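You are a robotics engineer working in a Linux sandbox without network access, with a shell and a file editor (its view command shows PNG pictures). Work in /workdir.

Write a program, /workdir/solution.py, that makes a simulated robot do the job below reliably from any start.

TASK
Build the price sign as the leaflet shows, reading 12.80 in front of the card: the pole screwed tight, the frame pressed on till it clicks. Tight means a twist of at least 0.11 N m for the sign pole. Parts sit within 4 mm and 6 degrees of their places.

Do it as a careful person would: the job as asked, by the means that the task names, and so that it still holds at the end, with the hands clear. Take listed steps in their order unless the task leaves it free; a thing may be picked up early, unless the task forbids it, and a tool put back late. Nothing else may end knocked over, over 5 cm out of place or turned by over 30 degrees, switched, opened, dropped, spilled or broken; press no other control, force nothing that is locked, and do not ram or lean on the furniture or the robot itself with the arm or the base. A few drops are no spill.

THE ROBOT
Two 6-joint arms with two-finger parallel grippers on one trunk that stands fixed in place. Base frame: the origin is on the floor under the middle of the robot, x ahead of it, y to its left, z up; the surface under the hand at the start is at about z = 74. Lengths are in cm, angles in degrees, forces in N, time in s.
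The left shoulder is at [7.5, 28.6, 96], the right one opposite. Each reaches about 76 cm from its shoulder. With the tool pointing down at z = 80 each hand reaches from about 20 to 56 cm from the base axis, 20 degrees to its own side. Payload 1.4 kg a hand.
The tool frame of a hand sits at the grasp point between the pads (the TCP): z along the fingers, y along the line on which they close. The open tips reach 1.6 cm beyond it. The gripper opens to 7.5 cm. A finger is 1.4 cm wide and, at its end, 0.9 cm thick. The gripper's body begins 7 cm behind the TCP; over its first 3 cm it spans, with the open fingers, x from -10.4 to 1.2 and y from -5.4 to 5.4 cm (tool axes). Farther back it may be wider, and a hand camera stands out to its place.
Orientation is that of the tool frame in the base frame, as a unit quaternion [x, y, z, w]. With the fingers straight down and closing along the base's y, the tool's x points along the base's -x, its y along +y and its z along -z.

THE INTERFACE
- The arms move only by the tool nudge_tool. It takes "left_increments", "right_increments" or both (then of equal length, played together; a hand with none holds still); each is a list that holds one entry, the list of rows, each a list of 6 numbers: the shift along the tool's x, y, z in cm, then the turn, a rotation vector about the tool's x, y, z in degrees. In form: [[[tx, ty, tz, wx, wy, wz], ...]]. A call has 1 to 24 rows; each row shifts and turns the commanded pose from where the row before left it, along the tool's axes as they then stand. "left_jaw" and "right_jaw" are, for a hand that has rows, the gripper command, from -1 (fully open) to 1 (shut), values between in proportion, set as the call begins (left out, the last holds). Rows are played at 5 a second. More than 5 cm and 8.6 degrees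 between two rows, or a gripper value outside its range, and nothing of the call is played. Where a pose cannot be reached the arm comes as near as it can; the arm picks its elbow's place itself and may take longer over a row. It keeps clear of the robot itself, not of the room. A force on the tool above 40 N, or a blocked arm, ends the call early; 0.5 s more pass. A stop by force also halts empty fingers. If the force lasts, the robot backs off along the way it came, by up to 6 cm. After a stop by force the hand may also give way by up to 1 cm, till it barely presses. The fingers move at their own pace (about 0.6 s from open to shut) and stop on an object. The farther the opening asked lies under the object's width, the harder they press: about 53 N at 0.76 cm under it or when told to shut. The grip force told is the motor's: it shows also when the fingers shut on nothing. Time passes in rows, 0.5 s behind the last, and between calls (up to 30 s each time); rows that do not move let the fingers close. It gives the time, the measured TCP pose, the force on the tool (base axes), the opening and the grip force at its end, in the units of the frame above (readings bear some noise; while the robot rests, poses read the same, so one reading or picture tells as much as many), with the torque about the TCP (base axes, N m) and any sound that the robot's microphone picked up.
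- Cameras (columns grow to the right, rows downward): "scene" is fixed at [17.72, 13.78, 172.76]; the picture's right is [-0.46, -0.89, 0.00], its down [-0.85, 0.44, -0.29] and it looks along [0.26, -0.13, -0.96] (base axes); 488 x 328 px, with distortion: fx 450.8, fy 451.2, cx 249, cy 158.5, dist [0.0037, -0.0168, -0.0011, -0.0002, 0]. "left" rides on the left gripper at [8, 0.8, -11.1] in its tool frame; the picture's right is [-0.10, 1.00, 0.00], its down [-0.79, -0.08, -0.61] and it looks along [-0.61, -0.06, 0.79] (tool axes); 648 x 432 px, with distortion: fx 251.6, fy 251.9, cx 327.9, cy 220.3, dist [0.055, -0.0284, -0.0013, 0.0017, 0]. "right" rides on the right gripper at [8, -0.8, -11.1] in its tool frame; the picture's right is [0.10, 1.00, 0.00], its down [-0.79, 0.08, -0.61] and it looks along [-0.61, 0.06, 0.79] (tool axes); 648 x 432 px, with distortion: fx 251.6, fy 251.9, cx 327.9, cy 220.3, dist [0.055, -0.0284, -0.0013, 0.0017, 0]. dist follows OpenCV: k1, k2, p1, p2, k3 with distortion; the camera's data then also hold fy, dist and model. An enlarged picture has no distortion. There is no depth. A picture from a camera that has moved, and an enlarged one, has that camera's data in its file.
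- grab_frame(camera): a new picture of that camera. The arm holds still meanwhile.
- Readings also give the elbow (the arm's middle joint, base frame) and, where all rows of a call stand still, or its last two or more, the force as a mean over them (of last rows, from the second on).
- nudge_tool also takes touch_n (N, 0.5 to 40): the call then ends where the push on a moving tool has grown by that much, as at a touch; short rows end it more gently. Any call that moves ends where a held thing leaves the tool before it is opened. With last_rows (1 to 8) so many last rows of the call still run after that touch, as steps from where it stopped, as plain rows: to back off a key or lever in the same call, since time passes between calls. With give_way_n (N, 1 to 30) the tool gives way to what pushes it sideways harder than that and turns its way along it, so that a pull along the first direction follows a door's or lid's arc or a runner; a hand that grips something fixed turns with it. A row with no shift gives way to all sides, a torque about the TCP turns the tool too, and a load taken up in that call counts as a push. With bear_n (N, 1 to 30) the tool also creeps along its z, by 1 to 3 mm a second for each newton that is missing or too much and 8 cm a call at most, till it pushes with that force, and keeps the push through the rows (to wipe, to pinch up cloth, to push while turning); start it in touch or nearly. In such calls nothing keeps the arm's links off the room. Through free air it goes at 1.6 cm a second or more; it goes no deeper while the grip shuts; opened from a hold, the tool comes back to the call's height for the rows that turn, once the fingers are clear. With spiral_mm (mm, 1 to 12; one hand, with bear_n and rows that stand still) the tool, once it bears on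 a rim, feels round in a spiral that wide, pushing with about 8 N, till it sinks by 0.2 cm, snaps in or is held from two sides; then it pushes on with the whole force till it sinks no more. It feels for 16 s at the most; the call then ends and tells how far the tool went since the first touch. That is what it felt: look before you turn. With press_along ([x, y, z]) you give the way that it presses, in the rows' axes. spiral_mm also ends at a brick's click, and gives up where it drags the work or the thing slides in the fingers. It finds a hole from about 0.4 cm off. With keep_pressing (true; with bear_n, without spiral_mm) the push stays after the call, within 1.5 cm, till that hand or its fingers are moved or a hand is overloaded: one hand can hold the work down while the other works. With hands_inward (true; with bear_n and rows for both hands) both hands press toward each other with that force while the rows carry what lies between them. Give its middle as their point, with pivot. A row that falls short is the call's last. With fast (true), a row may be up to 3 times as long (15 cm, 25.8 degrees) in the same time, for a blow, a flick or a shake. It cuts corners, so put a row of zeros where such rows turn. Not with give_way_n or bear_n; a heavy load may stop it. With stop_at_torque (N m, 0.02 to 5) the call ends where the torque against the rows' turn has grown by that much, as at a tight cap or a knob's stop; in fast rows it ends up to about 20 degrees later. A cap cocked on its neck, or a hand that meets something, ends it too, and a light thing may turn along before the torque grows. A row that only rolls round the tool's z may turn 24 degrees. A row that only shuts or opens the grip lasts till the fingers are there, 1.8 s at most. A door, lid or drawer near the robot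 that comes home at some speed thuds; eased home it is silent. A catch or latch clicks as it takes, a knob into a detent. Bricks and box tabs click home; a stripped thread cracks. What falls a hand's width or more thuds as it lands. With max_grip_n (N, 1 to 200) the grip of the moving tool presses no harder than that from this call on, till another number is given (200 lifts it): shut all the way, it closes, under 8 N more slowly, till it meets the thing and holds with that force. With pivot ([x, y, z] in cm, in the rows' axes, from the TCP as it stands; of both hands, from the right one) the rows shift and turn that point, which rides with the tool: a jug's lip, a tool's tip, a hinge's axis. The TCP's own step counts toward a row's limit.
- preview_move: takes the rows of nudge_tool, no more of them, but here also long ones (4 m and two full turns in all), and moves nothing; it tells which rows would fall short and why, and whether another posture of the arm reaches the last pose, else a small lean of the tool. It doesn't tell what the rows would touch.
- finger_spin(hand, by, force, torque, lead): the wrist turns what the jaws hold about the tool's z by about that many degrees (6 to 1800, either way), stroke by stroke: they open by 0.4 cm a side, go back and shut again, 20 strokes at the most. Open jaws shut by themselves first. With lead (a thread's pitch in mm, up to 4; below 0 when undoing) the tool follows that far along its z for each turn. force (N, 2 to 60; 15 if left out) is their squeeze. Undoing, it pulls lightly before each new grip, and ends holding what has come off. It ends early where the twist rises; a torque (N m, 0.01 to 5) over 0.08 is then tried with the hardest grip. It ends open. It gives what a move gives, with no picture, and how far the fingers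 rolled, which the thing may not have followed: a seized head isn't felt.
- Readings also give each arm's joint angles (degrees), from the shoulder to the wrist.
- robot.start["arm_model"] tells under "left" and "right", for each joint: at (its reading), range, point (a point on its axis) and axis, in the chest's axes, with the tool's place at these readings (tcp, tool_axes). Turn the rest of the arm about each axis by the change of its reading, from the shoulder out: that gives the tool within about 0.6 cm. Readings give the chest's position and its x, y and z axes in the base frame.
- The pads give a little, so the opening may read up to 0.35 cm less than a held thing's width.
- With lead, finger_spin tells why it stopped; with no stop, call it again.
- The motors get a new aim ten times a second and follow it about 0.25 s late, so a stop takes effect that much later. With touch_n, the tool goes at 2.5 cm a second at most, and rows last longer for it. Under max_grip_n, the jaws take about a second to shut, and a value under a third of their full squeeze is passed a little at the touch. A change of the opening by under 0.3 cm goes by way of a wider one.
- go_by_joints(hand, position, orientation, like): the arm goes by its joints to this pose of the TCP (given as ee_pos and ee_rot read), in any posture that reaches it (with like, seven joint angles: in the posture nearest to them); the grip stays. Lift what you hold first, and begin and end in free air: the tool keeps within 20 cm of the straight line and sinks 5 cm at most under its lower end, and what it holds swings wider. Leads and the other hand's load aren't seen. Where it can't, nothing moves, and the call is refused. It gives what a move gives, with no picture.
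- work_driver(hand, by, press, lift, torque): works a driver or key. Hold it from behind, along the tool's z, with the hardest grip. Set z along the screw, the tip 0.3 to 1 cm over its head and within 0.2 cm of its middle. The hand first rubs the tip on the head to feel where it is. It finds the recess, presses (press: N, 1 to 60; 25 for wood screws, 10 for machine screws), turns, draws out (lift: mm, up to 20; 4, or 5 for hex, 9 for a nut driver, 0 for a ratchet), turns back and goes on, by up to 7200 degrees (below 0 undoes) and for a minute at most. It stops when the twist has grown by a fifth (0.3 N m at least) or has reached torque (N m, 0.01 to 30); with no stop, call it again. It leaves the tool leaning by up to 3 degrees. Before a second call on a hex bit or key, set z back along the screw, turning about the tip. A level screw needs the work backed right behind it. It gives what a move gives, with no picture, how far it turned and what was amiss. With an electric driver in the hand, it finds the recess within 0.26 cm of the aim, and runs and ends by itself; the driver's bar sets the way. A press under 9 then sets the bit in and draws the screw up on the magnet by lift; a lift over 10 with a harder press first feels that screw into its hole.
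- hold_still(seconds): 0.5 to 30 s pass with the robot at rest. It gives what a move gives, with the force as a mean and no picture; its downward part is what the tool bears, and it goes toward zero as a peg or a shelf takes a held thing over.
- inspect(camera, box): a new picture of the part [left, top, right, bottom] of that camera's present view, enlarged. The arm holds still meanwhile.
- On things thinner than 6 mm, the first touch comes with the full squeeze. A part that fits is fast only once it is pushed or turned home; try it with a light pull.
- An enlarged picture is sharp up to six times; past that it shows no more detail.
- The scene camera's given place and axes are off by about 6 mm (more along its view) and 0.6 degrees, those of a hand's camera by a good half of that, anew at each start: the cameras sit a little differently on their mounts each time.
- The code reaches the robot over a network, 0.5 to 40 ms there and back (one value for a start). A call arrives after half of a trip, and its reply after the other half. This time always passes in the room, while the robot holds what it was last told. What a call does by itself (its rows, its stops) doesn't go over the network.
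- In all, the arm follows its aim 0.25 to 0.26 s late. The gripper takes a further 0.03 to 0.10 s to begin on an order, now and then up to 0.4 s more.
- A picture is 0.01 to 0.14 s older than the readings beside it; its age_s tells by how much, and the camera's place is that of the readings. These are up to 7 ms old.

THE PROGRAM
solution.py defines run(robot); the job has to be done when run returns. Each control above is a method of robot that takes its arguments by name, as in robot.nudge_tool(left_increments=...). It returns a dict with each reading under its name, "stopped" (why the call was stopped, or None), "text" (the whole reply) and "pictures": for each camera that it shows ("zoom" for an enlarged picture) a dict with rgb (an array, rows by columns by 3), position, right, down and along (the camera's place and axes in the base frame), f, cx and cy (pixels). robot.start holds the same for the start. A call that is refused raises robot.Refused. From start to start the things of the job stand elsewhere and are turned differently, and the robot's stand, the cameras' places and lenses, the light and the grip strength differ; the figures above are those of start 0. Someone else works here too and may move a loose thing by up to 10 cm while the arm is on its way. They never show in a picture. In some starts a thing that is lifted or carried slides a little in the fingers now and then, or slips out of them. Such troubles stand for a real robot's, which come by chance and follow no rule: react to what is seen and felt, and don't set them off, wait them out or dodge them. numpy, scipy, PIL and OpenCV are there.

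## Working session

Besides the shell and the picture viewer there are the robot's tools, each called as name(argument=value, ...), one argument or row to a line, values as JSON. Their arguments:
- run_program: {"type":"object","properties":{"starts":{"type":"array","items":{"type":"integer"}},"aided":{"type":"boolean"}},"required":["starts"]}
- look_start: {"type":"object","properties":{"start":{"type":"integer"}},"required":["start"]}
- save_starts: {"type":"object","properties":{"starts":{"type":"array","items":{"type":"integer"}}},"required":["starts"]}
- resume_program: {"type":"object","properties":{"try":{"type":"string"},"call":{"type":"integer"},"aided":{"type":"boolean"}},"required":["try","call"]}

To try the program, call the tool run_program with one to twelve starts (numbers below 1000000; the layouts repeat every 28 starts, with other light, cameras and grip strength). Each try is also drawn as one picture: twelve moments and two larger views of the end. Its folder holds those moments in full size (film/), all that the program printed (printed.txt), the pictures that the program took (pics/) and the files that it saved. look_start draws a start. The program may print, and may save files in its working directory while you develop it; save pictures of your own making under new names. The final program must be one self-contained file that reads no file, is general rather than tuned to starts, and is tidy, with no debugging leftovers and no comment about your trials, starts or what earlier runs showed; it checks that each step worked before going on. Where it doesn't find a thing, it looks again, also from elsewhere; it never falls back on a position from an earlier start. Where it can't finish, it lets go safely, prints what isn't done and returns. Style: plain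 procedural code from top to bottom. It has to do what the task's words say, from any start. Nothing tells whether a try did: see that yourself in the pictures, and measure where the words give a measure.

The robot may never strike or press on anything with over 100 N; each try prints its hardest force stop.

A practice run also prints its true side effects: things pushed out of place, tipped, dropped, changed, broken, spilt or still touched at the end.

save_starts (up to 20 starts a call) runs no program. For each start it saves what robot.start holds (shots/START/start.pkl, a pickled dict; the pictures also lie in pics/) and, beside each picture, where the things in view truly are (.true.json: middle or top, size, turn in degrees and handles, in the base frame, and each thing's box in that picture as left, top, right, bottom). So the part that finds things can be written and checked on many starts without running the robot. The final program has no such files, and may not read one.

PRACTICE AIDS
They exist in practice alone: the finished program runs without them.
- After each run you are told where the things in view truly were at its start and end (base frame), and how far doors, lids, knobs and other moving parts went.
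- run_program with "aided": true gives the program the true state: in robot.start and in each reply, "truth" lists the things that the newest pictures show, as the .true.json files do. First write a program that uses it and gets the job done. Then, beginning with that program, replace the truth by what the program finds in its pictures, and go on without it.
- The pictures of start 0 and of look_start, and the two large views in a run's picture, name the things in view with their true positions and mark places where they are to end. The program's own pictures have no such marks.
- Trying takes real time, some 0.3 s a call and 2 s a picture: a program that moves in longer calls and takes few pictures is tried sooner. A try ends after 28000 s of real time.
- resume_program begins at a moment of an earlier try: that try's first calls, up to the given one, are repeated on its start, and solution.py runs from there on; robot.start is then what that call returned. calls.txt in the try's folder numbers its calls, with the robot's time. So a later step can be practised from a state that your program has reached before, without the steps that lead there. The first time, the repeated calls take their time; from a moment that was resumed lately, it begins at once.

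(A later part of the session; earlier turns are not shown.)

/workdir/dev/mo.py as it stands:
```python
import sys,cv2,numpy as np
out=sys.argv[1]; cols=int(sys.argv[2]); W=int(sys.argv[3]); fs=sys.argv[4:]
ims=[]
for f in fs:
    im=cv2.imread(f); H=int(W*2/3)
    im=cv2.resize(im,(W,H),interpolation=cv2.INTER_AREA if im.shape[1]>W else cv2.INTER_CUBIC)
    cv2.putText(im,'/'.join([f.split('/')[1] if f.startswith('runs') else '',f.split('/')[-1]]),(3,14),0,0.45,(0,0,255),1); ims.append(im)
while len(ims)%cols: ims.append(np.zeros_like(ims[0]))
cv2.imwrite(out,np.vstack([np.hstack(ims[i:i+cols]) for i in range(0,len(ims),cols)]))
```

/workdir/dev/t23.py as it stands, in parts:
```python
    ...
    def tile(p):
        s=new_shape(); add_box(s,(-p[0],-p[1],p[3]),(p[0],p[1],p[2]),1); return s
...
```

```bash
cd /workdir; cat > dev/seg.sh <<'E'
#!/bin/bash
# dev/seg.sh run start from to [exclude-regex] [width]
awk -v a=$3 -v b=$4 '{c=substr($1,2)+0} c>=a&&c<=b' /workdir/runs/$1_start$2/log.txt | grep -v -E -e "${5:-try |coarse}" | sed 's/^\[\([0-9]*\) [0-9]*\] */\1 /; s/tile[0-9]=[0-9.]* //g; s/ [0-9.]*s$//' | tr -s ' ' | sed 's/\[ /[/g; s/ \]/]/g; s/\([ =\[-]\)0\./\1./g' | cut -c1-${6:-120}
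E
chmod +x dev/seg.sh; dev/seg.sh 026 35 140 225
```

```text
141 obs 36 l f252 foot=.83 frame=.42 board=.84 pole=.66 rack=.88 easel=.92 card=.85
141 REFIT frame .42 .43 [.11 -.24 -. . . -1.94]
145 nudge_tool {'stop_at_torque': .2} | STOP stopped in row 8 (left hand): the torque grew by the amount asked; the comm
147 twist .43
151 obs 37 l f252 foot=.86 board=.69 pole=.72 rack=.89 easel=.85 card=.70
151 STEP screw_pole True
151 pick frame [. . 3.9] [.34 . -.94]
155 obs 38 l f252 foot=.83 frame=.70 board=.75 easel=.84 card=.64
158 obs 39 l f431 frame=.57 board=.75 easel=.91
159 down frame 2.5 [.26 -.1 1.09 -.47 -1.53 .3]
160 FIND AGAIN frame frame
162 obs 40 l f252 foot=.84 board=.63 pole=.68 rack=.90 easel=.86 card=.69
164 obs 41 l f252 foot=.84 frame=.67 board=.72 pole=.72 rack=.90 easel=.85 card=.69
167 obs 42 l f252 frame=.62 board=.73 easel=.82 card=.63
167 STEP start_frame False
167 pick frame [. . 3.9] [.34 . -.94]
169 obs 43 l f252 foot=.84 frame=.68 board=.73 easel=.82 card=.65
175 obs 44 l f439 frame=.57 board=.75 easel=.91
176 down frame 2.5 [.33 -.08 .85 -.2 -.7 .4]
177 down frame 0 [.28 -.15 .94 -.17 -.7 .28]
181 obs 45 l f252 frame=.60 board=.79 easel=.83 card=.56
183 gap frame 2.94
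185 obs 46 l f252 foot=.67 frame=.59 board=.77 easel=.86 card=.60
188 obs 47 l f252 foot=.76 frame=.62 rack=.88 easel=.87 card=.71
190 obs 48 r f770 foot=.98 frame=.40 board=.89 pole=.75
190 REFIT frame .40 .41 [-.06 .87 .34 -1.83 .55 -.86]
191 obs 49 l f252 foot=.81 frame=.63 rack=.81 easel=.81 card=.70
195 obs 50 r f1244 frame=.40 board=.85 pole=.70
195 REFIT frame .40 .39 [. . . . . .]
196 obs 51 l f1050 frame=.61 rack=.86
201 above frame [-.04 -.08 .19] slid [-.03 -. -.04 -.03 .42 .09]
202 touch [-.14 -.47 -.96]
203 obs 52 r f1260 frame=.42 board=.84 pole=.66
203 REFIT frame .42 .43 [.04 .02 . .48 -.52 .4]
204 obs 53 l f1050 foot=.84 frame=.68 rack=.83
204 seen [-.23 -.41 -.98]
204 STEP start_frame True
209 obs 54 l f252 foot=.88 frame=.25 rack=.88 easel=.87 card=.74
209 REFIT frame .25 .26 [. . . . . .]
210 obs 55 l f425 foot=.90 frame=.19 rack=.91 easel=.91 card=.75
210 REFIT frame .19 .17 [. . . . . .]
210 pick frame [. . 3.9] [. . -1.]
212 obs 56 l f252 foot=.89 frame=.24 board=.66 rack=.89 easel=.86 card=.72
212 REFIT frame .24 .24 [. . . . . .]
213 obs 57 l f388 foot=.89 frame=.15 board=.68 rack=.86 easel=.87 card=.53
213 REFIT frame .15 .16 [. . . . . .]
213 FIND AGAIN frame foot
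215 obs 58 l f252 board=.70 rack=.91 easel=.87 card=.82
217 obs 59 l f252 board=.75 rack=.89 easel=.89 card=.82
219 obs 60 l f252 board=.68 rack=.90 easel=.85 card=.80
221 obs 61 l f252 board=.72 rack=.71 easel=.85 card=.78
224 obs 62 l f252 foot=.74 frame=.49 board=.67 pole=.47 rack=.90 easel=.80 card=.96
224 STEP press_frame False
224 pick frame [. . 3.9] [. . -1.]
```

```bash
cd /workdir; python3 dev/mo.py /tmp/m.png 3 430 runs/026_start35/o0{44,47,50,51,52,54}.jpg
```

```text
(no output)
```

View /tmp/m.png

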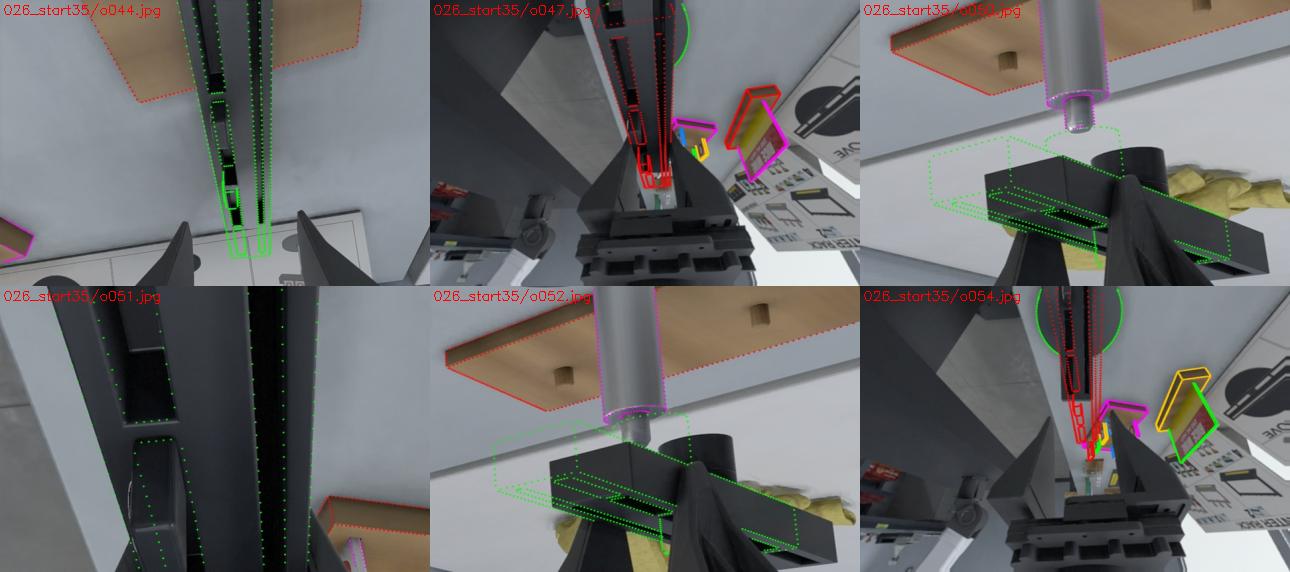

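```bash
cd /workdir; dev/seg.sh 026 35 5 24 'XXX' 100 | awk '!/try/ || $4>0.58'; python3 dev/mo.py /tmp/m.png 3 430 runs/026_start35/o00{5,6,7,8,9}.jpg runs/026_start35/o010.jpg
```

```text
5 obs 3 l f252 
5 coarse dark 48.0 .0 -90 .89
5 try foot .84 32 show 1.00 [48.13 -.06 74.] -90 [. -. 1.]
7 obs 4 l f252 foot=.85
9 obs 5 l f252 foot=.85
9 coarse dark 54.0 17.0 -22.5 .80
9 try frame .67 56 show 1.00 [54.39 16.75 74.72] -11 [.01 .01 1.]
9 try frame .64 48 show 1.00 [52.89 13.3 76.43] 168 [.2 .98 -.07]
11 obs 6 l f252 foot=.84 frame=.66
12 try frame .62 76 show 1.00 [54.39 16.72 75.44] -11 [.04 .04 1.]
12 try frame .61 37 show .97 [54.63 20.18 75.91] -12 [-.21 -.97 -.15]
14 obs 7 l f252 foot=.66 frame=.60
16 obs 8 l f252 foot=.86 frame=.61
16 coarse wood 44.0 17.5 -90.0 .58
16 try board .75 31 show .84 [43.31 18.11 74.01] -93 [-. . 1.]
16 try board .64 20 show .85 [43.38 18.12 74.] 87 [. . 1.]
18 obs 9 l f252 foot=.82 frame=.59 board=.77 pole=.81
21 obs 10 r f252 frame=.55 board=.85 pole=.73
21 coarse dark 47.5 .0 -90 .94
21 try foot .81 39 show 1.00 [47.76 .18 74.] -90 [. . 1.]
21 obs 10 r f252 foot=.81
23 obs 11 r f252 foot=.83 frame=.54 board=.80 pole=.61
23 coarse wood 45.0 -25.5 -105.0 .59
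23 try rack .82 44 show .89 [44.88 -25.66 74.] -109 [. -. 1.]
```

View /tmp/m.png

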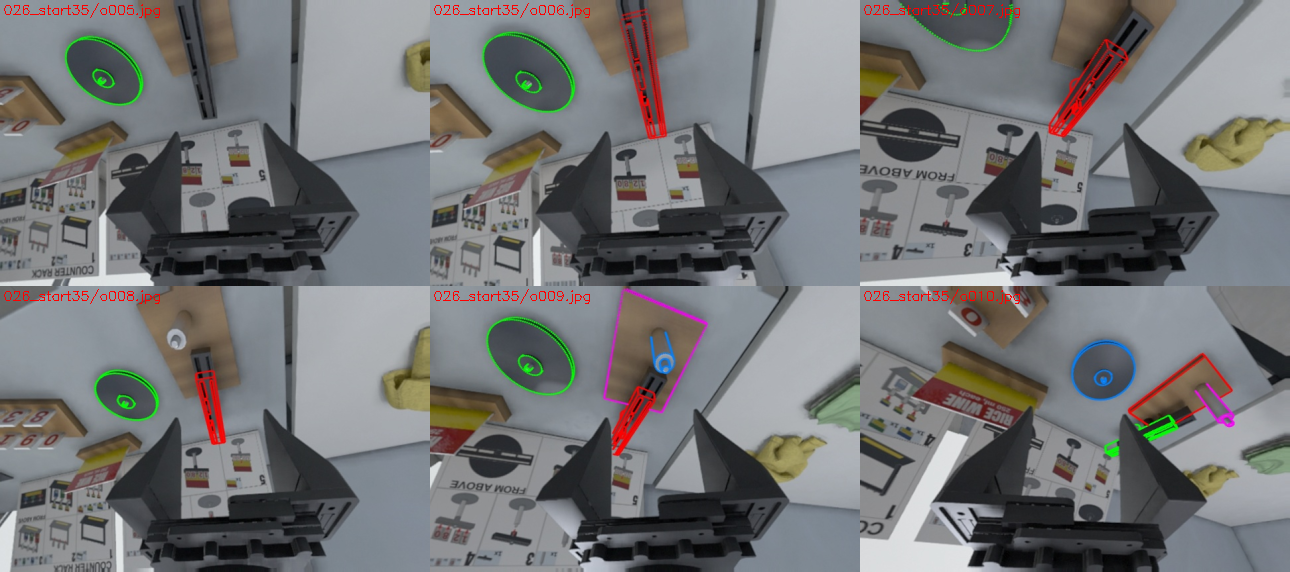

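```bash
cd /workdir; dev/seg.sh 026 46 36 60 'obs|try|coarse'; dev/seg.sh 026 46 155 182 'try|coarse' 100;  dev/seg.sh 026 46 255 345 'try|coarse' 100
```

```text
40 down foot 2.5 [.41 .07 .32 -.2 -.43 .37]
41 down foot 0 [.37 .01 .3 -.18 -.33 .37]
49 gap foot .71
58 foot off [-1.04 .42 -.01]
58 STEP place_foot True
58 pick pole [. . 7.7] [-. -. -1.]
157 obs 38 l f252 frame=.10 board=.18
157 REFIT frame .10 .23 [. . . . . .]
157 REFIT board .18 .41 [-3.04 -.54 . -.01 .01 1.65]
163 obs 39 l f298 frame=.26 board=.37
163 REFIT frame .26 .78 [-.78 1.06 . . .02 -12.78]
163 REFIT board .37 .81 [-.73 1.03 -. . -. -.76]
164 down frame 2.5 [-1.12 .19 -1.31 .08 .38 16.81]
165 FIND AGAIN frame frame
167 obs 40 l f252 board=.37 rack=.15 easel=.11 card=.25
167 REFIT board .37 .55 [1.08 1.18 . . -. .57]
167 REFIT rack .15 .67 [-.94 -1.14 . . -. -3.15]
167 REFIT easel .11 .32 [1.63 .75 . . -. -7.44]
169 obs 41 l f252 frame=.09 board=.12 easel=.23
169 REFIT frame .09 .31 [. . . . . .]
169 REFIT board .12 .38 [. . . . . .]
169 REFIT easel .23 .38 [. . . . . .]
172 obs 42 l f252 frame=.52 board=.22
172 REFIT board .22 .81 [-2.12 .38 -. -. -. -.11]
174 obs 43 l f252 board=.09
174 REFIT board .09 .67 [-3.24 -.49 -. . . -1.43]
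176 obs 44 l f252 foot=.90 board=.20 pole=.70 rack=.61 easel=.84 card=.96
176 REFIT board .20 .48 [1.81 1.31 -. . .01 1.71]
176 MOVED board [.96 -.59 .04 .02 .02 179.96]
176 obs 44 l f252 board=.76
178 obs 45 l f252 frame=.86 board=.76 easel=.88 card=.67
181 obs 46 l f252 frame=.82 board=.80 easel=.90
181 STEP start_frame False
181 pick frame [. . 3.9] [-.34 . -.94]
255 down tile 6 2.5 [-.16 .08 .2 .57 -.24 .18]
256 down tile 6 0 [-.26 .21 .27 .57 -.25 .16]
260 obs 67 r f252 foot=.80 board=.89 rack=.83 easel=.85 card=.91
264 gap tile 6 .49
266 obs 68 r f252 foot=.91 frame=.92 board=.93 pole=.75 rack=.80 easel=.84 card=.91
269 obs 69 r f252 frame=.87
271 obs 70 l f639 frame=.86 pole=.76 rack=.85 easel=.89 card=.81
272 obs 71 r f252 frame=.88
280 obs 72 l f1078 frame=.77 pole=.76 rack=.88 easel=.90 card=.76
281 obs 73 r f688 frame=.75
286 above tile 6 [-.12 .02 .47] slid [.06 -. -.29 .2 2.61 -.25]
287 touch [-.14 -.04 .29]
295 obs 74 l f1078 frame=.79 pole=.77 rack=.90 easel=.90 card=.73
296 obs 75 r f688 frame=.50
296 seen [-.16 .12 .42]
299 obs 76 l f1078 frame=.79 pole=.75 rack=.91 easel=.90 card=.76
300 obs 77 r f691 frame=.76
305 above tile 6 [-.24 -.02 .43] slid [.09 . -.26 .28 2.71 -.28]
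306 touch [-.3 .09 .24]
314 obs 78 l f1081 frame=.79 pole=.76 rack=.91 easel=.89 card=.76
315 obs 79 r f691 frame=.47
315 seen [-.16 .16 .32]
322 obs 80 l f1070 frame=.79 pole=.75 rack=.92 easel=.90 card=.75
323 obs 81 r f691 frame=.40
323 REFIT frame .40 .76 [. -. .09 -. -.01 -.21]
328 above tile 6 [.03 .12 .42] slid [.1 . -.25 .34 2.7 -.3]
329 touch [-.14 -.04 .21]
337 obs 82 l f1081 frame=.80 pole=.79 rack=.92 easel=.90 card=.74
338 obs 83 r f688 frame=.52
338 seen [-.05 .1 .41]
341 obs 84 l f1081 frame=.79 pole=.76 rack=.92 easel=.90 card=.75
342 obs 85 r f694 frame=.75
```

```bash
cd /workdir; dev/seg.sh 026 46 58 90 'try|coarse' 100; grep -E 'obs (72|74|75) ' runs/026_start46/log.txt | cut -c1-120; python3 dev/mo.py /tmp/m.png 2 520 runs/026_start46/o0{71,74,75,70}.jpg
```

```text
58 obs 20 l f252 foot=.82 frame=.90 board=.93 pole=.61 rack=.91 easel=.80
58 foot off [-1.04 .42 -.01]
58 STEP place_foot True
58 pick pole [. . 7.7] [-. -. -1.]
61 obs 21 l f252 frame=.86 board=.73 pole=.57
63 obs 22 l f1057 board=.87 pole=.61
64 down pole 2.5 [.12 .02 .3 .5 -.35 .36]
65 down pole 0 [.07 .02 .29 .4 -.26 .36]
69 obs 23 l f252 frame=.83 board=.75 pole=.69
72 gap pole 2.1
74 obs 24 l f252 frame=.85 board=.73 pole=.64
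76 obs 25 l f252 foot=.85 frame=.83 board=.95 pole=.67
78 obs 26 r f772 foot=.75 frame=.89 board=.93 pole=.80
79 obs 27 l f252 foot=.84 frame=.83 board=.95 pole=.68
86 obs 28 r f1290 foot=.71 board=.87 pole=.74
87 obs 29 l f1138 foot=.85 pole=.69
90 above pole [-.01 .07 .28] slid [-.02 -. -.01 .18 -.16 .]
[280 444] obs 72 l f1078 frame=0.77 pole=0.76 rack=0.88 tile0=0.55 tile1=0.72 tile2=0.74 tile3=0.77 tile6=0.67 easel=0.9
[295 458] obs 74 l f1078 frame=0.79 pole=0.77 rack=0.90 tile0=0.55 tile1=0.74 tile2=0.75 tile3=0.78 tile6=0.68 easel=0.9
[296 458] obs 75 r f688 frame=0.50 tile6=0.67 0.1s
```

View /tmp/m.png

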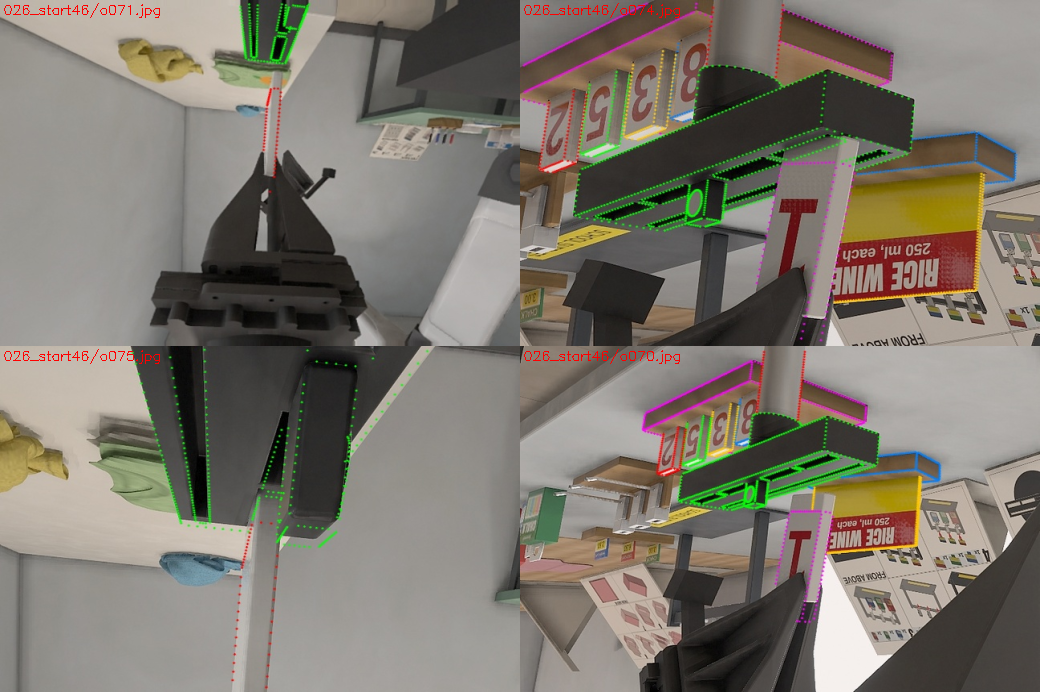

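```bash
cd /workdir; dev/seg.sh 026 46 147 156 'try|coarse' 100; python3 dev/mo.py /tmp/m.png 3 430 runs/026_start46/o0{37,38,39,42,43,44}.jpg
```

```text
148 nudge_tool {'stop_at_torque': .2} | STOP stopped in row 9 (left hand): the torque grew by the am
150 twist .39
154 obs 37 l f252 foot=.87 frame=.84 board=.92 pole=.70 rack=.93
154 STEP screw_pole True
154 pick frame [. . 3.9] [. . -1.]
```

View /tmp/m.png

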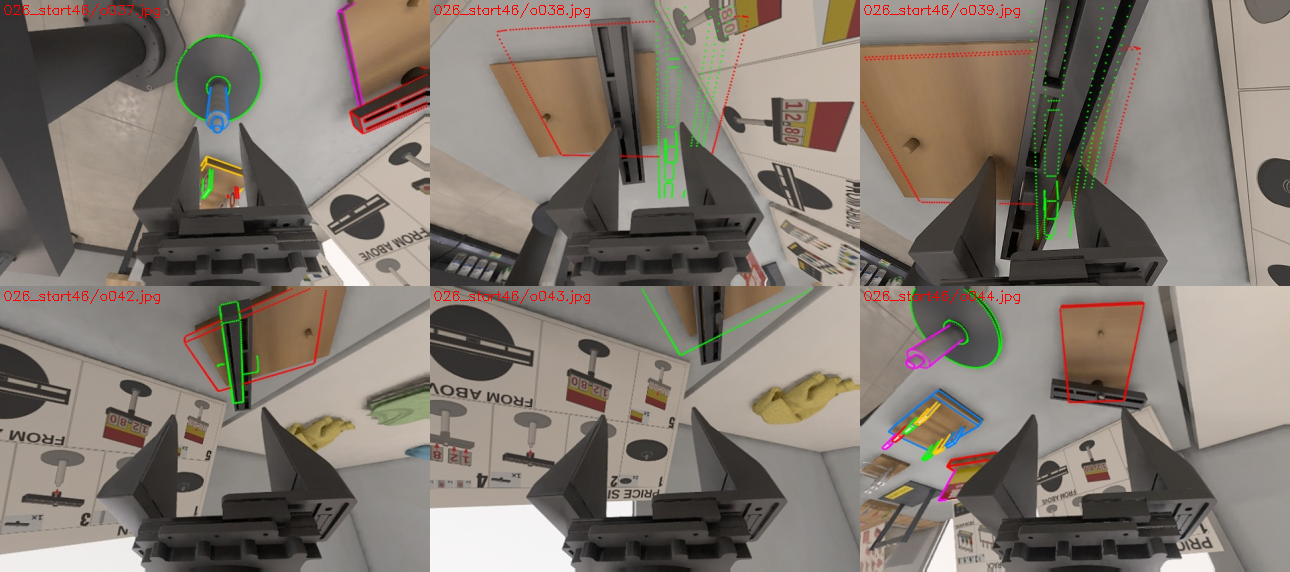

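```bash
cd /workdir; wc -l src/*.py dev/*.py; cat src/a_geom.py src/b_model.py src/c_fit.py
```

```text
    76 src/a_geom.py
   103 src/b_model.py
   131 src/c_fit.py
    49 src/d_arm.py
    73 src/e_parts.py
   215 src/f_world.py
   155 src/g_move.py
   278 src/h_find.py
   165 src/i_steps.py
   269 src/j_job.py
    30 dev/aid.py
    61 dev/base0.py
    32 dev/bundle.py
   129 dev/c_fit_old.py
     5 dev/ckdata.py
    14 dev/dbg.py
    21 dev/ev.py
    63 dev/hooks.py
    19 dev/lay.py
    37 dev/lib.py
    40 dev/m1.py
     9 dev/m2.py
    61 dev/m3.py
    13 dev/m4.py
    10 dev/m5.py
     9 dev/m6.py
    10 dev/m7.py
     7 dev/m8.py
    22 dev/m9.py
     9 dev/mo.py
    21 dev/mont.py
    14 dev/rect.py
     5 dev/run.py
    25 dev/t1.py
    18 dev/t10.py
    41 dev/t11.py
    32 dev/t12.py
    15 dev/t13.py
     9 dev/t14.py
    17 dev/t2.py
    16 dev/t20.py
     6 dev/t21.py
    23 dev/t22.py
    32 dev/t23.py
    29 dev/t24.py
    13 dev/t25.py
    24 dev/t26.py
    11 dev/t27.py
    19 dev/t28.py
    18 dev/t29.py
    25 dev/t3.py
    12 dev/t30.py
    19 dev/t31.py
    10 dev/t32.py
     6 dev/t33.py
    18 dev/t34.py
    21 dev/t35.py
    23 dev/t4.py
    14 dev/t5.py
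    29 dev/t6.py
    19 dev/t7.py
    15 dev/t8.py
     4 dev/t9.py
  2718 total
import cv2
import numpy as np
from scipy.ndimage import gaussian_filter, gaussian_filter1d
from scipy.spatial import ConvexHull
from scipy.spatial.transform import Rotation

EX, EY, EZ = np.eye(3)


# ---------------------------------------------------------------- poses (4 x 4, cm and degrees)

def pose(position=(0, 0, 0), rotation=np.eye(3)):
    T = np.eye(4)
    T[:3, :3] = rotation
    T[:3, 3] = position
    return T


def turn(vector):
    return Rotation.from_rotvec(np.radians(vector)).as_matrix()


def turn_of(matrix):
    return np.degrees(Rotation.from_matrix(matrix).as_rotvec())


def shift(x=0.0, y=0.0, z=0.0):
    return pose((x, y, z))


def spin(x=0.0, y=0.0, z=0.0):
    return pose(rotation=turn((x, y, z)))


def stand(x, y, z, yaw=0.0):
    return pose((x, y, z), turn((0, 0, yaw)))


def inv(T):
    return pose(-T[:3, :3].T @ T[:3, 3], T[:3, :3].T)


def nudged(T, six):
    """T shifted and turned along its own axes."""
    return T @ pose(six[:3], turn(six[3:6]))


def moved(T, six):
    """T shifted and turned about its origin along the outer axes."""
    return pose(T[:3, 3] + six[:3], turn(six[3:6]) @ T[:3, :3])


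def between(A, B):
    """The six numbers for which moved(A, six) is B."""
    return np.r_[B[:3, 3] - A[:3, 3], turn_of(B[:3, :3] @ A[:3, :3].T)]


def apply(T, points):
    return np.asarray(points, float) @ T[:3, :3].T + T[:3, 3]


def norm(v):
    return float(np.linalg.norm(v))


def wrap(angle):
    return (angle + 180.0) % 360.0 - 180.0


def yaw_of(T):
    return float(np.degrees(np.arctan2(T[1, 0], T[0, 0])))


def angle_between(a, b):
    return float(np.degrees(np.arctan2(norm(np.cross(a, b)), np.dot(a, b))))


# ---------------------------------------------------------------- shapes
# A shape holds edge samples (point, direction, the normals of the two faces that meet there, which
# side is lighter when both faces or one face show), upright cylinders, and convex solids that hide things.

def new_shape():
    return {"edges": np.zeros((0, 14)), "tubes": [], "solids": []}


def add_edge(shape, a, b, n1, n2, both=0, alone=0, step=0.25, margin=0.08):
    a, b = np.array(a, float), np.array(b, float)
    length = norm(b - a)
    count = max(2, int(round(length / step)))
    along = (b - a) / length
    at = np.linspace(margin, length - margin, 2 * count + 1)[1::2]
    rest = np.tile(np.r_[along, n1, n2, both, alone], (count, 1))
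    shape["edges"] = np.vstack([shape["edges"], np.c_[a + at[:, None] * along, rest]])


def add_box(shape, low, high, tone=0, step=0.25, floor=True):
    ends = np.array([low, high], float)
    axes = np.eye(3)
    for k in range(3):
        i, j = [(2, 1), (2, 0), (0, 1)][k]
        for si in (0, 1):
            for sj in (0, 1):
                if not floor and i == 2 and si == 0:
                    continue
                a = ends[0].copy()
                a[i], a[j] = ends[si, i], ends[sj, j]
                b = a.copy()
                b[k] = ends[1, k]
                add_edge(shape, a, b, axes[i] * (2 * si - 1), axes[j] * (2 * sj - 1), 0, -tone, step)
    shape["solids"].append((np.vstack([axes, -axes]), np.r_[ends[1], -ends[0]]))


def add_opening(shape, x, y, z, length, width, step=0.25):
    for s in (-1, 1):
        add_edge(shape, (x - length / 2, y + s * width / 2, z), (x + length / 2, y + s * width / 2, z),
                 EZ, -s * EY, -1, -1, step)
        add_edge(shape, (x + s * length / 2, y - width / 2, z), (x + s * length / 2, y + width / 2, z),
                 EZ, -s * EX, -1, -1, step / 2)


def add_ring(shape, radius, z, up, both=0, alone=0, step=0.25):
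    t = np.linspace(0, 2 * np.pi, max(16, int(2 * np.pi * radius / step)), endpoint=False)
    out = np.c_[np.cos(t), np.sin(t), 0 * t]
    rest = np.tile([both, alone], (len(t), 1))
    ring = np.c_[out * radius + z * EZ, np.cross(EZ, out), np.tile(up * EZ, (len(t), 1)), out, rest]
    shape["edges"] = np.vstack([shape["edges"], ring])


def add_cylinder(shape, radius, z0, z1, tone=0, step=0.25, top=True, floor=True):
    if top:
        add_ring(shape, radius, z1, 1, 0, -tone, step)
    if floor:
        add_ring(shape, radius, z0, -1, 0, -tone, step)
    shape["tubes"].append((radius, z0, z1, -tone, step))
    t = np.linspace(0, 2 * np.pi, 24, endpoint=False)
    sides = np.c_[np.cos(t), np.sin(t), 0 * t]
    shape["solids"].append((np.vstack([sides, EZ, -EZ]), np.r_[np.full(24, radius * 0.99), z1, -z0]))


def hull_solid(points):
    planes = np.unique(np.round(ConvexHull(points).equations, 6), axis=0)
    return planes[:, :3], -planes[:, 3]


def hidden(points, eye, solid, slack=0.03):
    """Which of the points the convex solid hides from the eye."""
    A, b = solid
    room = (b - slack) - points @ A.T
    rate = (eye - points) @ A.T
    rate[np.abs(rate) < 1e-9] = 1e-9
    t = room / rate
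    enter = np.where(rate < 0, t, 0.0).max(axis=1)
    leave = np.where(rate > 0, t, 1.0).min(axis=1)
    return np.maximum(enter, 0.0) < np.minimum(leave, 1.0)


def shown_edges(shape, eye):
    """Points, directions, outward vectors, expected contrast and weights of the edges that face the eye."""
    E = shape["edges"]
    sight = eye - E[:, :3]
    sight /= np.linalg.norm(sight, axis=1)[:, None]
    c1, c2 = (E[:, 6:9] * sight).sum(1), (E[:, 9:12] * sight).sum(1)
    both = (c1 > 0) & (c2 > 0)
    sign = np.where(both, E[:, 12], E[:, 13])
    out = np.where(E[:, 12:13] != 0, E[:, 9:12], E[:, 6:9] + E[:, 9:12])
    weight = np.where(both & (sign == 0), 0.5, 1.0)
    keep = ((c1 > 0) | (c2 > 0)) & ~(both & (sign == 0) & (np.minimum(c1, c2) < 0.08))
    rows = [np.c_[E[:, :6], out, sign, weight][keep]]
    for radius, z0, z1, alone, step in shape["tubes"]:
        far = norm(eye[:2])
        if far > radius * 1.05:
            z = np.linspace(z0, z1, 2 * max(2, int((z1 - z0) / step)) + 1)[1::2]
            for s in (-1, 1):
                t = np.arctan2(eye[1], eye[0]) + s * np.arccos(radius / far)
                side = np.array([np.cos(t), np.sin(t), 0.0])
                rest = np.tile(np.r_[EZ, side, alone, 1.0], (len(z), 1))
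                rows.append(np.c_[side * radius + z[:, None] * EZ, rest])
    return np.vstack(rows)


# ---------------------------------------------------------------- fitting shapes to pictures

def make_view(picture):
    """A picture without distortion, with its camera's pose as read."""
    rgb = np.ascontiguousarray(picture["rgb"])
    f, cx, cy = picture["f"], picture["cx"], picture["cy"]
    if picture.get("dist") is not None:
        given = np.array([[f, 0, cx], [0, picture["fy"], cy], [0, 0, 1]])
        wanted = np.array([[f, 0, cx], [0, f, cy], [0, 0, 1]])
        maps = cv2.initUndistortRectifyMap(given, np.array(picture["dist"], float), None, wanted,
                                           rgb.shape[1::-1], cv2.CV_32FC1)
        rgb = cv2.remap(rgb, *maps, cv2.INTER_LINEAR, borderMode=cv2.BORDER_REPLICATE)
    u, _, v = np.linalg.svd(np.c_[picture["right"], picture["down"], picture["along"]])
    tones = cv2.GaussianBlur(np.log(rgb.astype(np.float32) + 16), (0, 0), 0.8)
    return {"rgb": rgb, "tones": tones, "f": f, "centre": np.array([cx, cy], float),
            "size": np.array(rgb.shape[1::-1]), "read": pose(picture["position"], u @ v)}


def project(view, points):
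    """Pixels of points given in the camera's frame."""
    return points[..., :2] / np.maximum(points[..., 2:], 0.5) * view["f"] + view["centre"]


def pixels_at(image, uv):
    uv = uv.astype(np.float32)
    return cv2.remap(image, uv[..., 0], uv[..., 1], cv2.INTER_LINEAR, borderMode=cv2.BORDER_REPLICATE)


def unhidden(points, bodies, own=None):
    """Which points (camera frame) no body hides. A body is a shape and its pose in the camera's frame."""
    keep = np.ones(len(points), bool)
    for k, (shape, T) in enumerate(bodies):
        back = inv(T)
        local = apply(back, points)
        for solid in shape["solids"]:
            if keep.any():
                keep[keep] = ~hidden(local[keep], back[:3, 3], solid, 0.03 if k == own else -0.03)
    return keep


def in_picture(view, points):
    uv = project(view, points)
    return (points[..., 2] > 3) & (uv > 4).all(-1) & (uv < view["size"] - 5).all(-1)


def edges_in_view(view, bodies, k):
    """The edge samples of body k that show, and how far each moves across itself when the body is nudged."""
    shape, T = bodies[k]
    R = T[:3, :3]
    rows = shown_edges(shape, inv(T)[:3, 3])
    rows = rows[in_picture(view, apply(T, rows[:, :3]))]
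    rows = rows[unhidden(apply(T, rows[:, :3]), bodies, k)]
    points = apply(T, rows[:, :3])
    uv = project(view, points)
    along = (project(view, points + 0.01 * rows[:, 3:6] @ R.T) - uv) * 100
    pace = np.linalg.norm(along, axis=1)
    normal = along[:, ::-1] * [1, -1] / np.maximum(pace, 1e-9)[:, None]
    depth = points[:, 2:]
    slope = np.c_[normal, -(normal * points[:, :2] / depth).sum(1)] * view["f"] / depth @ R
    sign = rows[:, 9] * np.sign((slope * rows[:, 6:9]).sum(1))
    weight = rows[:, 10] * np.clip(pace * depth[:, 0] / view["f"], 0, 1) * np.clip(pace / 16, 0.3, 1)
    keep = weight > 0.08
    return {"points": rows[keep, :3], "uv": uv[keep], "normal": normal[keep], "sign": sign[keep],
            "weight": weight[keep], "rate": np.c_[slope, np.radians(np.cross(rows[:, :3], slope))][keep]}


def edge_profiles(view, uv, normal, sign, reach):
    """Edge strength (0 to 1) across each sample, thinned to its peaks, and the peaks' exact places."""
    s = np.arange(-reach - 2, reach + 3, dtype=float)
    line = uv[:, None, :] + s[None, :, None] * normal[:, None, :]
    along = normal[:, None, ::-1] * [1, -1]
    tones = sum(pixels_at(view["tones"], line + t * along) for t in (-2.4, -1.2, 0, 1.2, 2.4)) / 5
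    slope = (tones[:, 2:] - tones[:, :-2]) / 2
    size = np.sqrt((slope ** 2).mean(2))
    size = np.where(slope.mean(2) * sign[:, None] < 0, 0.2 * size, size)
    left, mid, right = size[:, :-2], size[:, 1:-1], size[:, 2:]
    peak = (mid >= left) & (mid > right)
    place = s[2:-2] + np.where(peak, 0.5 * (left - right) / np.minimum(left - 2 * mid + right, -1e-9), 0)
    strength = mid ** 2 / (mid ** 2 + 0.022 ** 2) * (0.7 + 0.3 * np.minimum(mid / 0.2, 1))
    return np.where(peak, strength, 0.0), place


def fit(view, bodies, spread):
    """Lays the first bodies' edges on the picture's edges. Their nudges are spread @ z, with z expected to
    be standard normal. Gives z, its covariance, and for each of them the share of its edges found."""
    count, n = len(spread) // 6, spread.shape[1]
    spread = spread.reshape(count, 6, n)
    random = np.random.default_rng(0)
    z, cov, match, amount = np.zeros(n), np.eye(n), np.zeros(count), np.zeros(count)
    far = None
    for stage in range(5):
        now = [(shape, nudged(T, spread[k] @ z) if k < count else T) for k, (shape, T) in enumerate(bodies)]
        found = [edges_in_view(view, now, k) for k in range(count)]
        K = np.concatenate([np.full(len(e["uv"]), k) for k, e in enumerate(found)])
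        if len(K) < 6:
            break
        J = np.vstack([e["rate"] @ spread[k] for k, e in enumerate(found)])
        uv, normal, sign, W = (np.concatenate([e[key] for e in found]) for key in ("uv", "normal", "sign", "weight"))
        doubt = np.percentile(np.linalg.norm(J, axis=1), 85)
        far = int(np.clip(2.5 * doubt, 6, 70)) if far is None else max(4, int(far / 2.5))
        G, S = edge_profiles(view, uv, normal, sign, far)
        best = np.argsort(-G, axis=1)[:, :max(3, far // 3)]
        g, s = np.take_along_axis(G, best, 1), np.take_along_axis(S, best, 1)
        seeds, wide = [np.zeros(n)], max(1.2, far / 9)
        if stage == 0:
            soft = np.minimum(gaussian_filter1d(G, wide, axis=1) * wide * 2.5, 1)
            soft[:, [0, -1]] = 0
            some = random.permutation(len(J))[:400]
            steps = random.normal(size=(100 * far, n)) * random.uniform(0.2, 1.2, size=(100 * far, 1))
            at = np.clip(np.rint(steps @ J[some].T + far), 0, 2 * far).astype(int)
            seeds += list(steps[np.argsort(-(soft[some, at] @ W[some]))[:7]])
        top = -np.inf
        for step in seeds:
            for sigma in np.r_[np.geomspace(1.5 * wide, 1.0, 8), 1.0, 1.0]:
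                miss = s - (J @ step)[:, None]
                like = g * np.exp(-0.5 * (miss / sigma) ** 2)
                total = like.sum(1)
                trust = W * total / (total + 0.15) / sigma ** 2 * 0.25
                H = (J * trust[:, None]).T @ J + np.eye(n)
                step = step + np.linalg.solve(H, J.T @ (trust * (like * miss).sum(1) / (total + 1e-9)) - z - step)
            hit = (g * np.exp(-0.5 * ((s - (J @ step)[:, None]) / 1.5) ** 2)).max(1)
            worth = hit @ W - (z + step) @ (z + step)
            if worth > top:
                top, chosen, hits, information = worth, step, hit, H
        z, cov = z + chosen, np.linalg.inv(information)
        amount = np.bincount(K, W, count)
        match = np.bincount(K, W * hits, count) / np.maximum(amount, 1e-6)
        if far == 4:
            break
    return z, cov, match, amount
```

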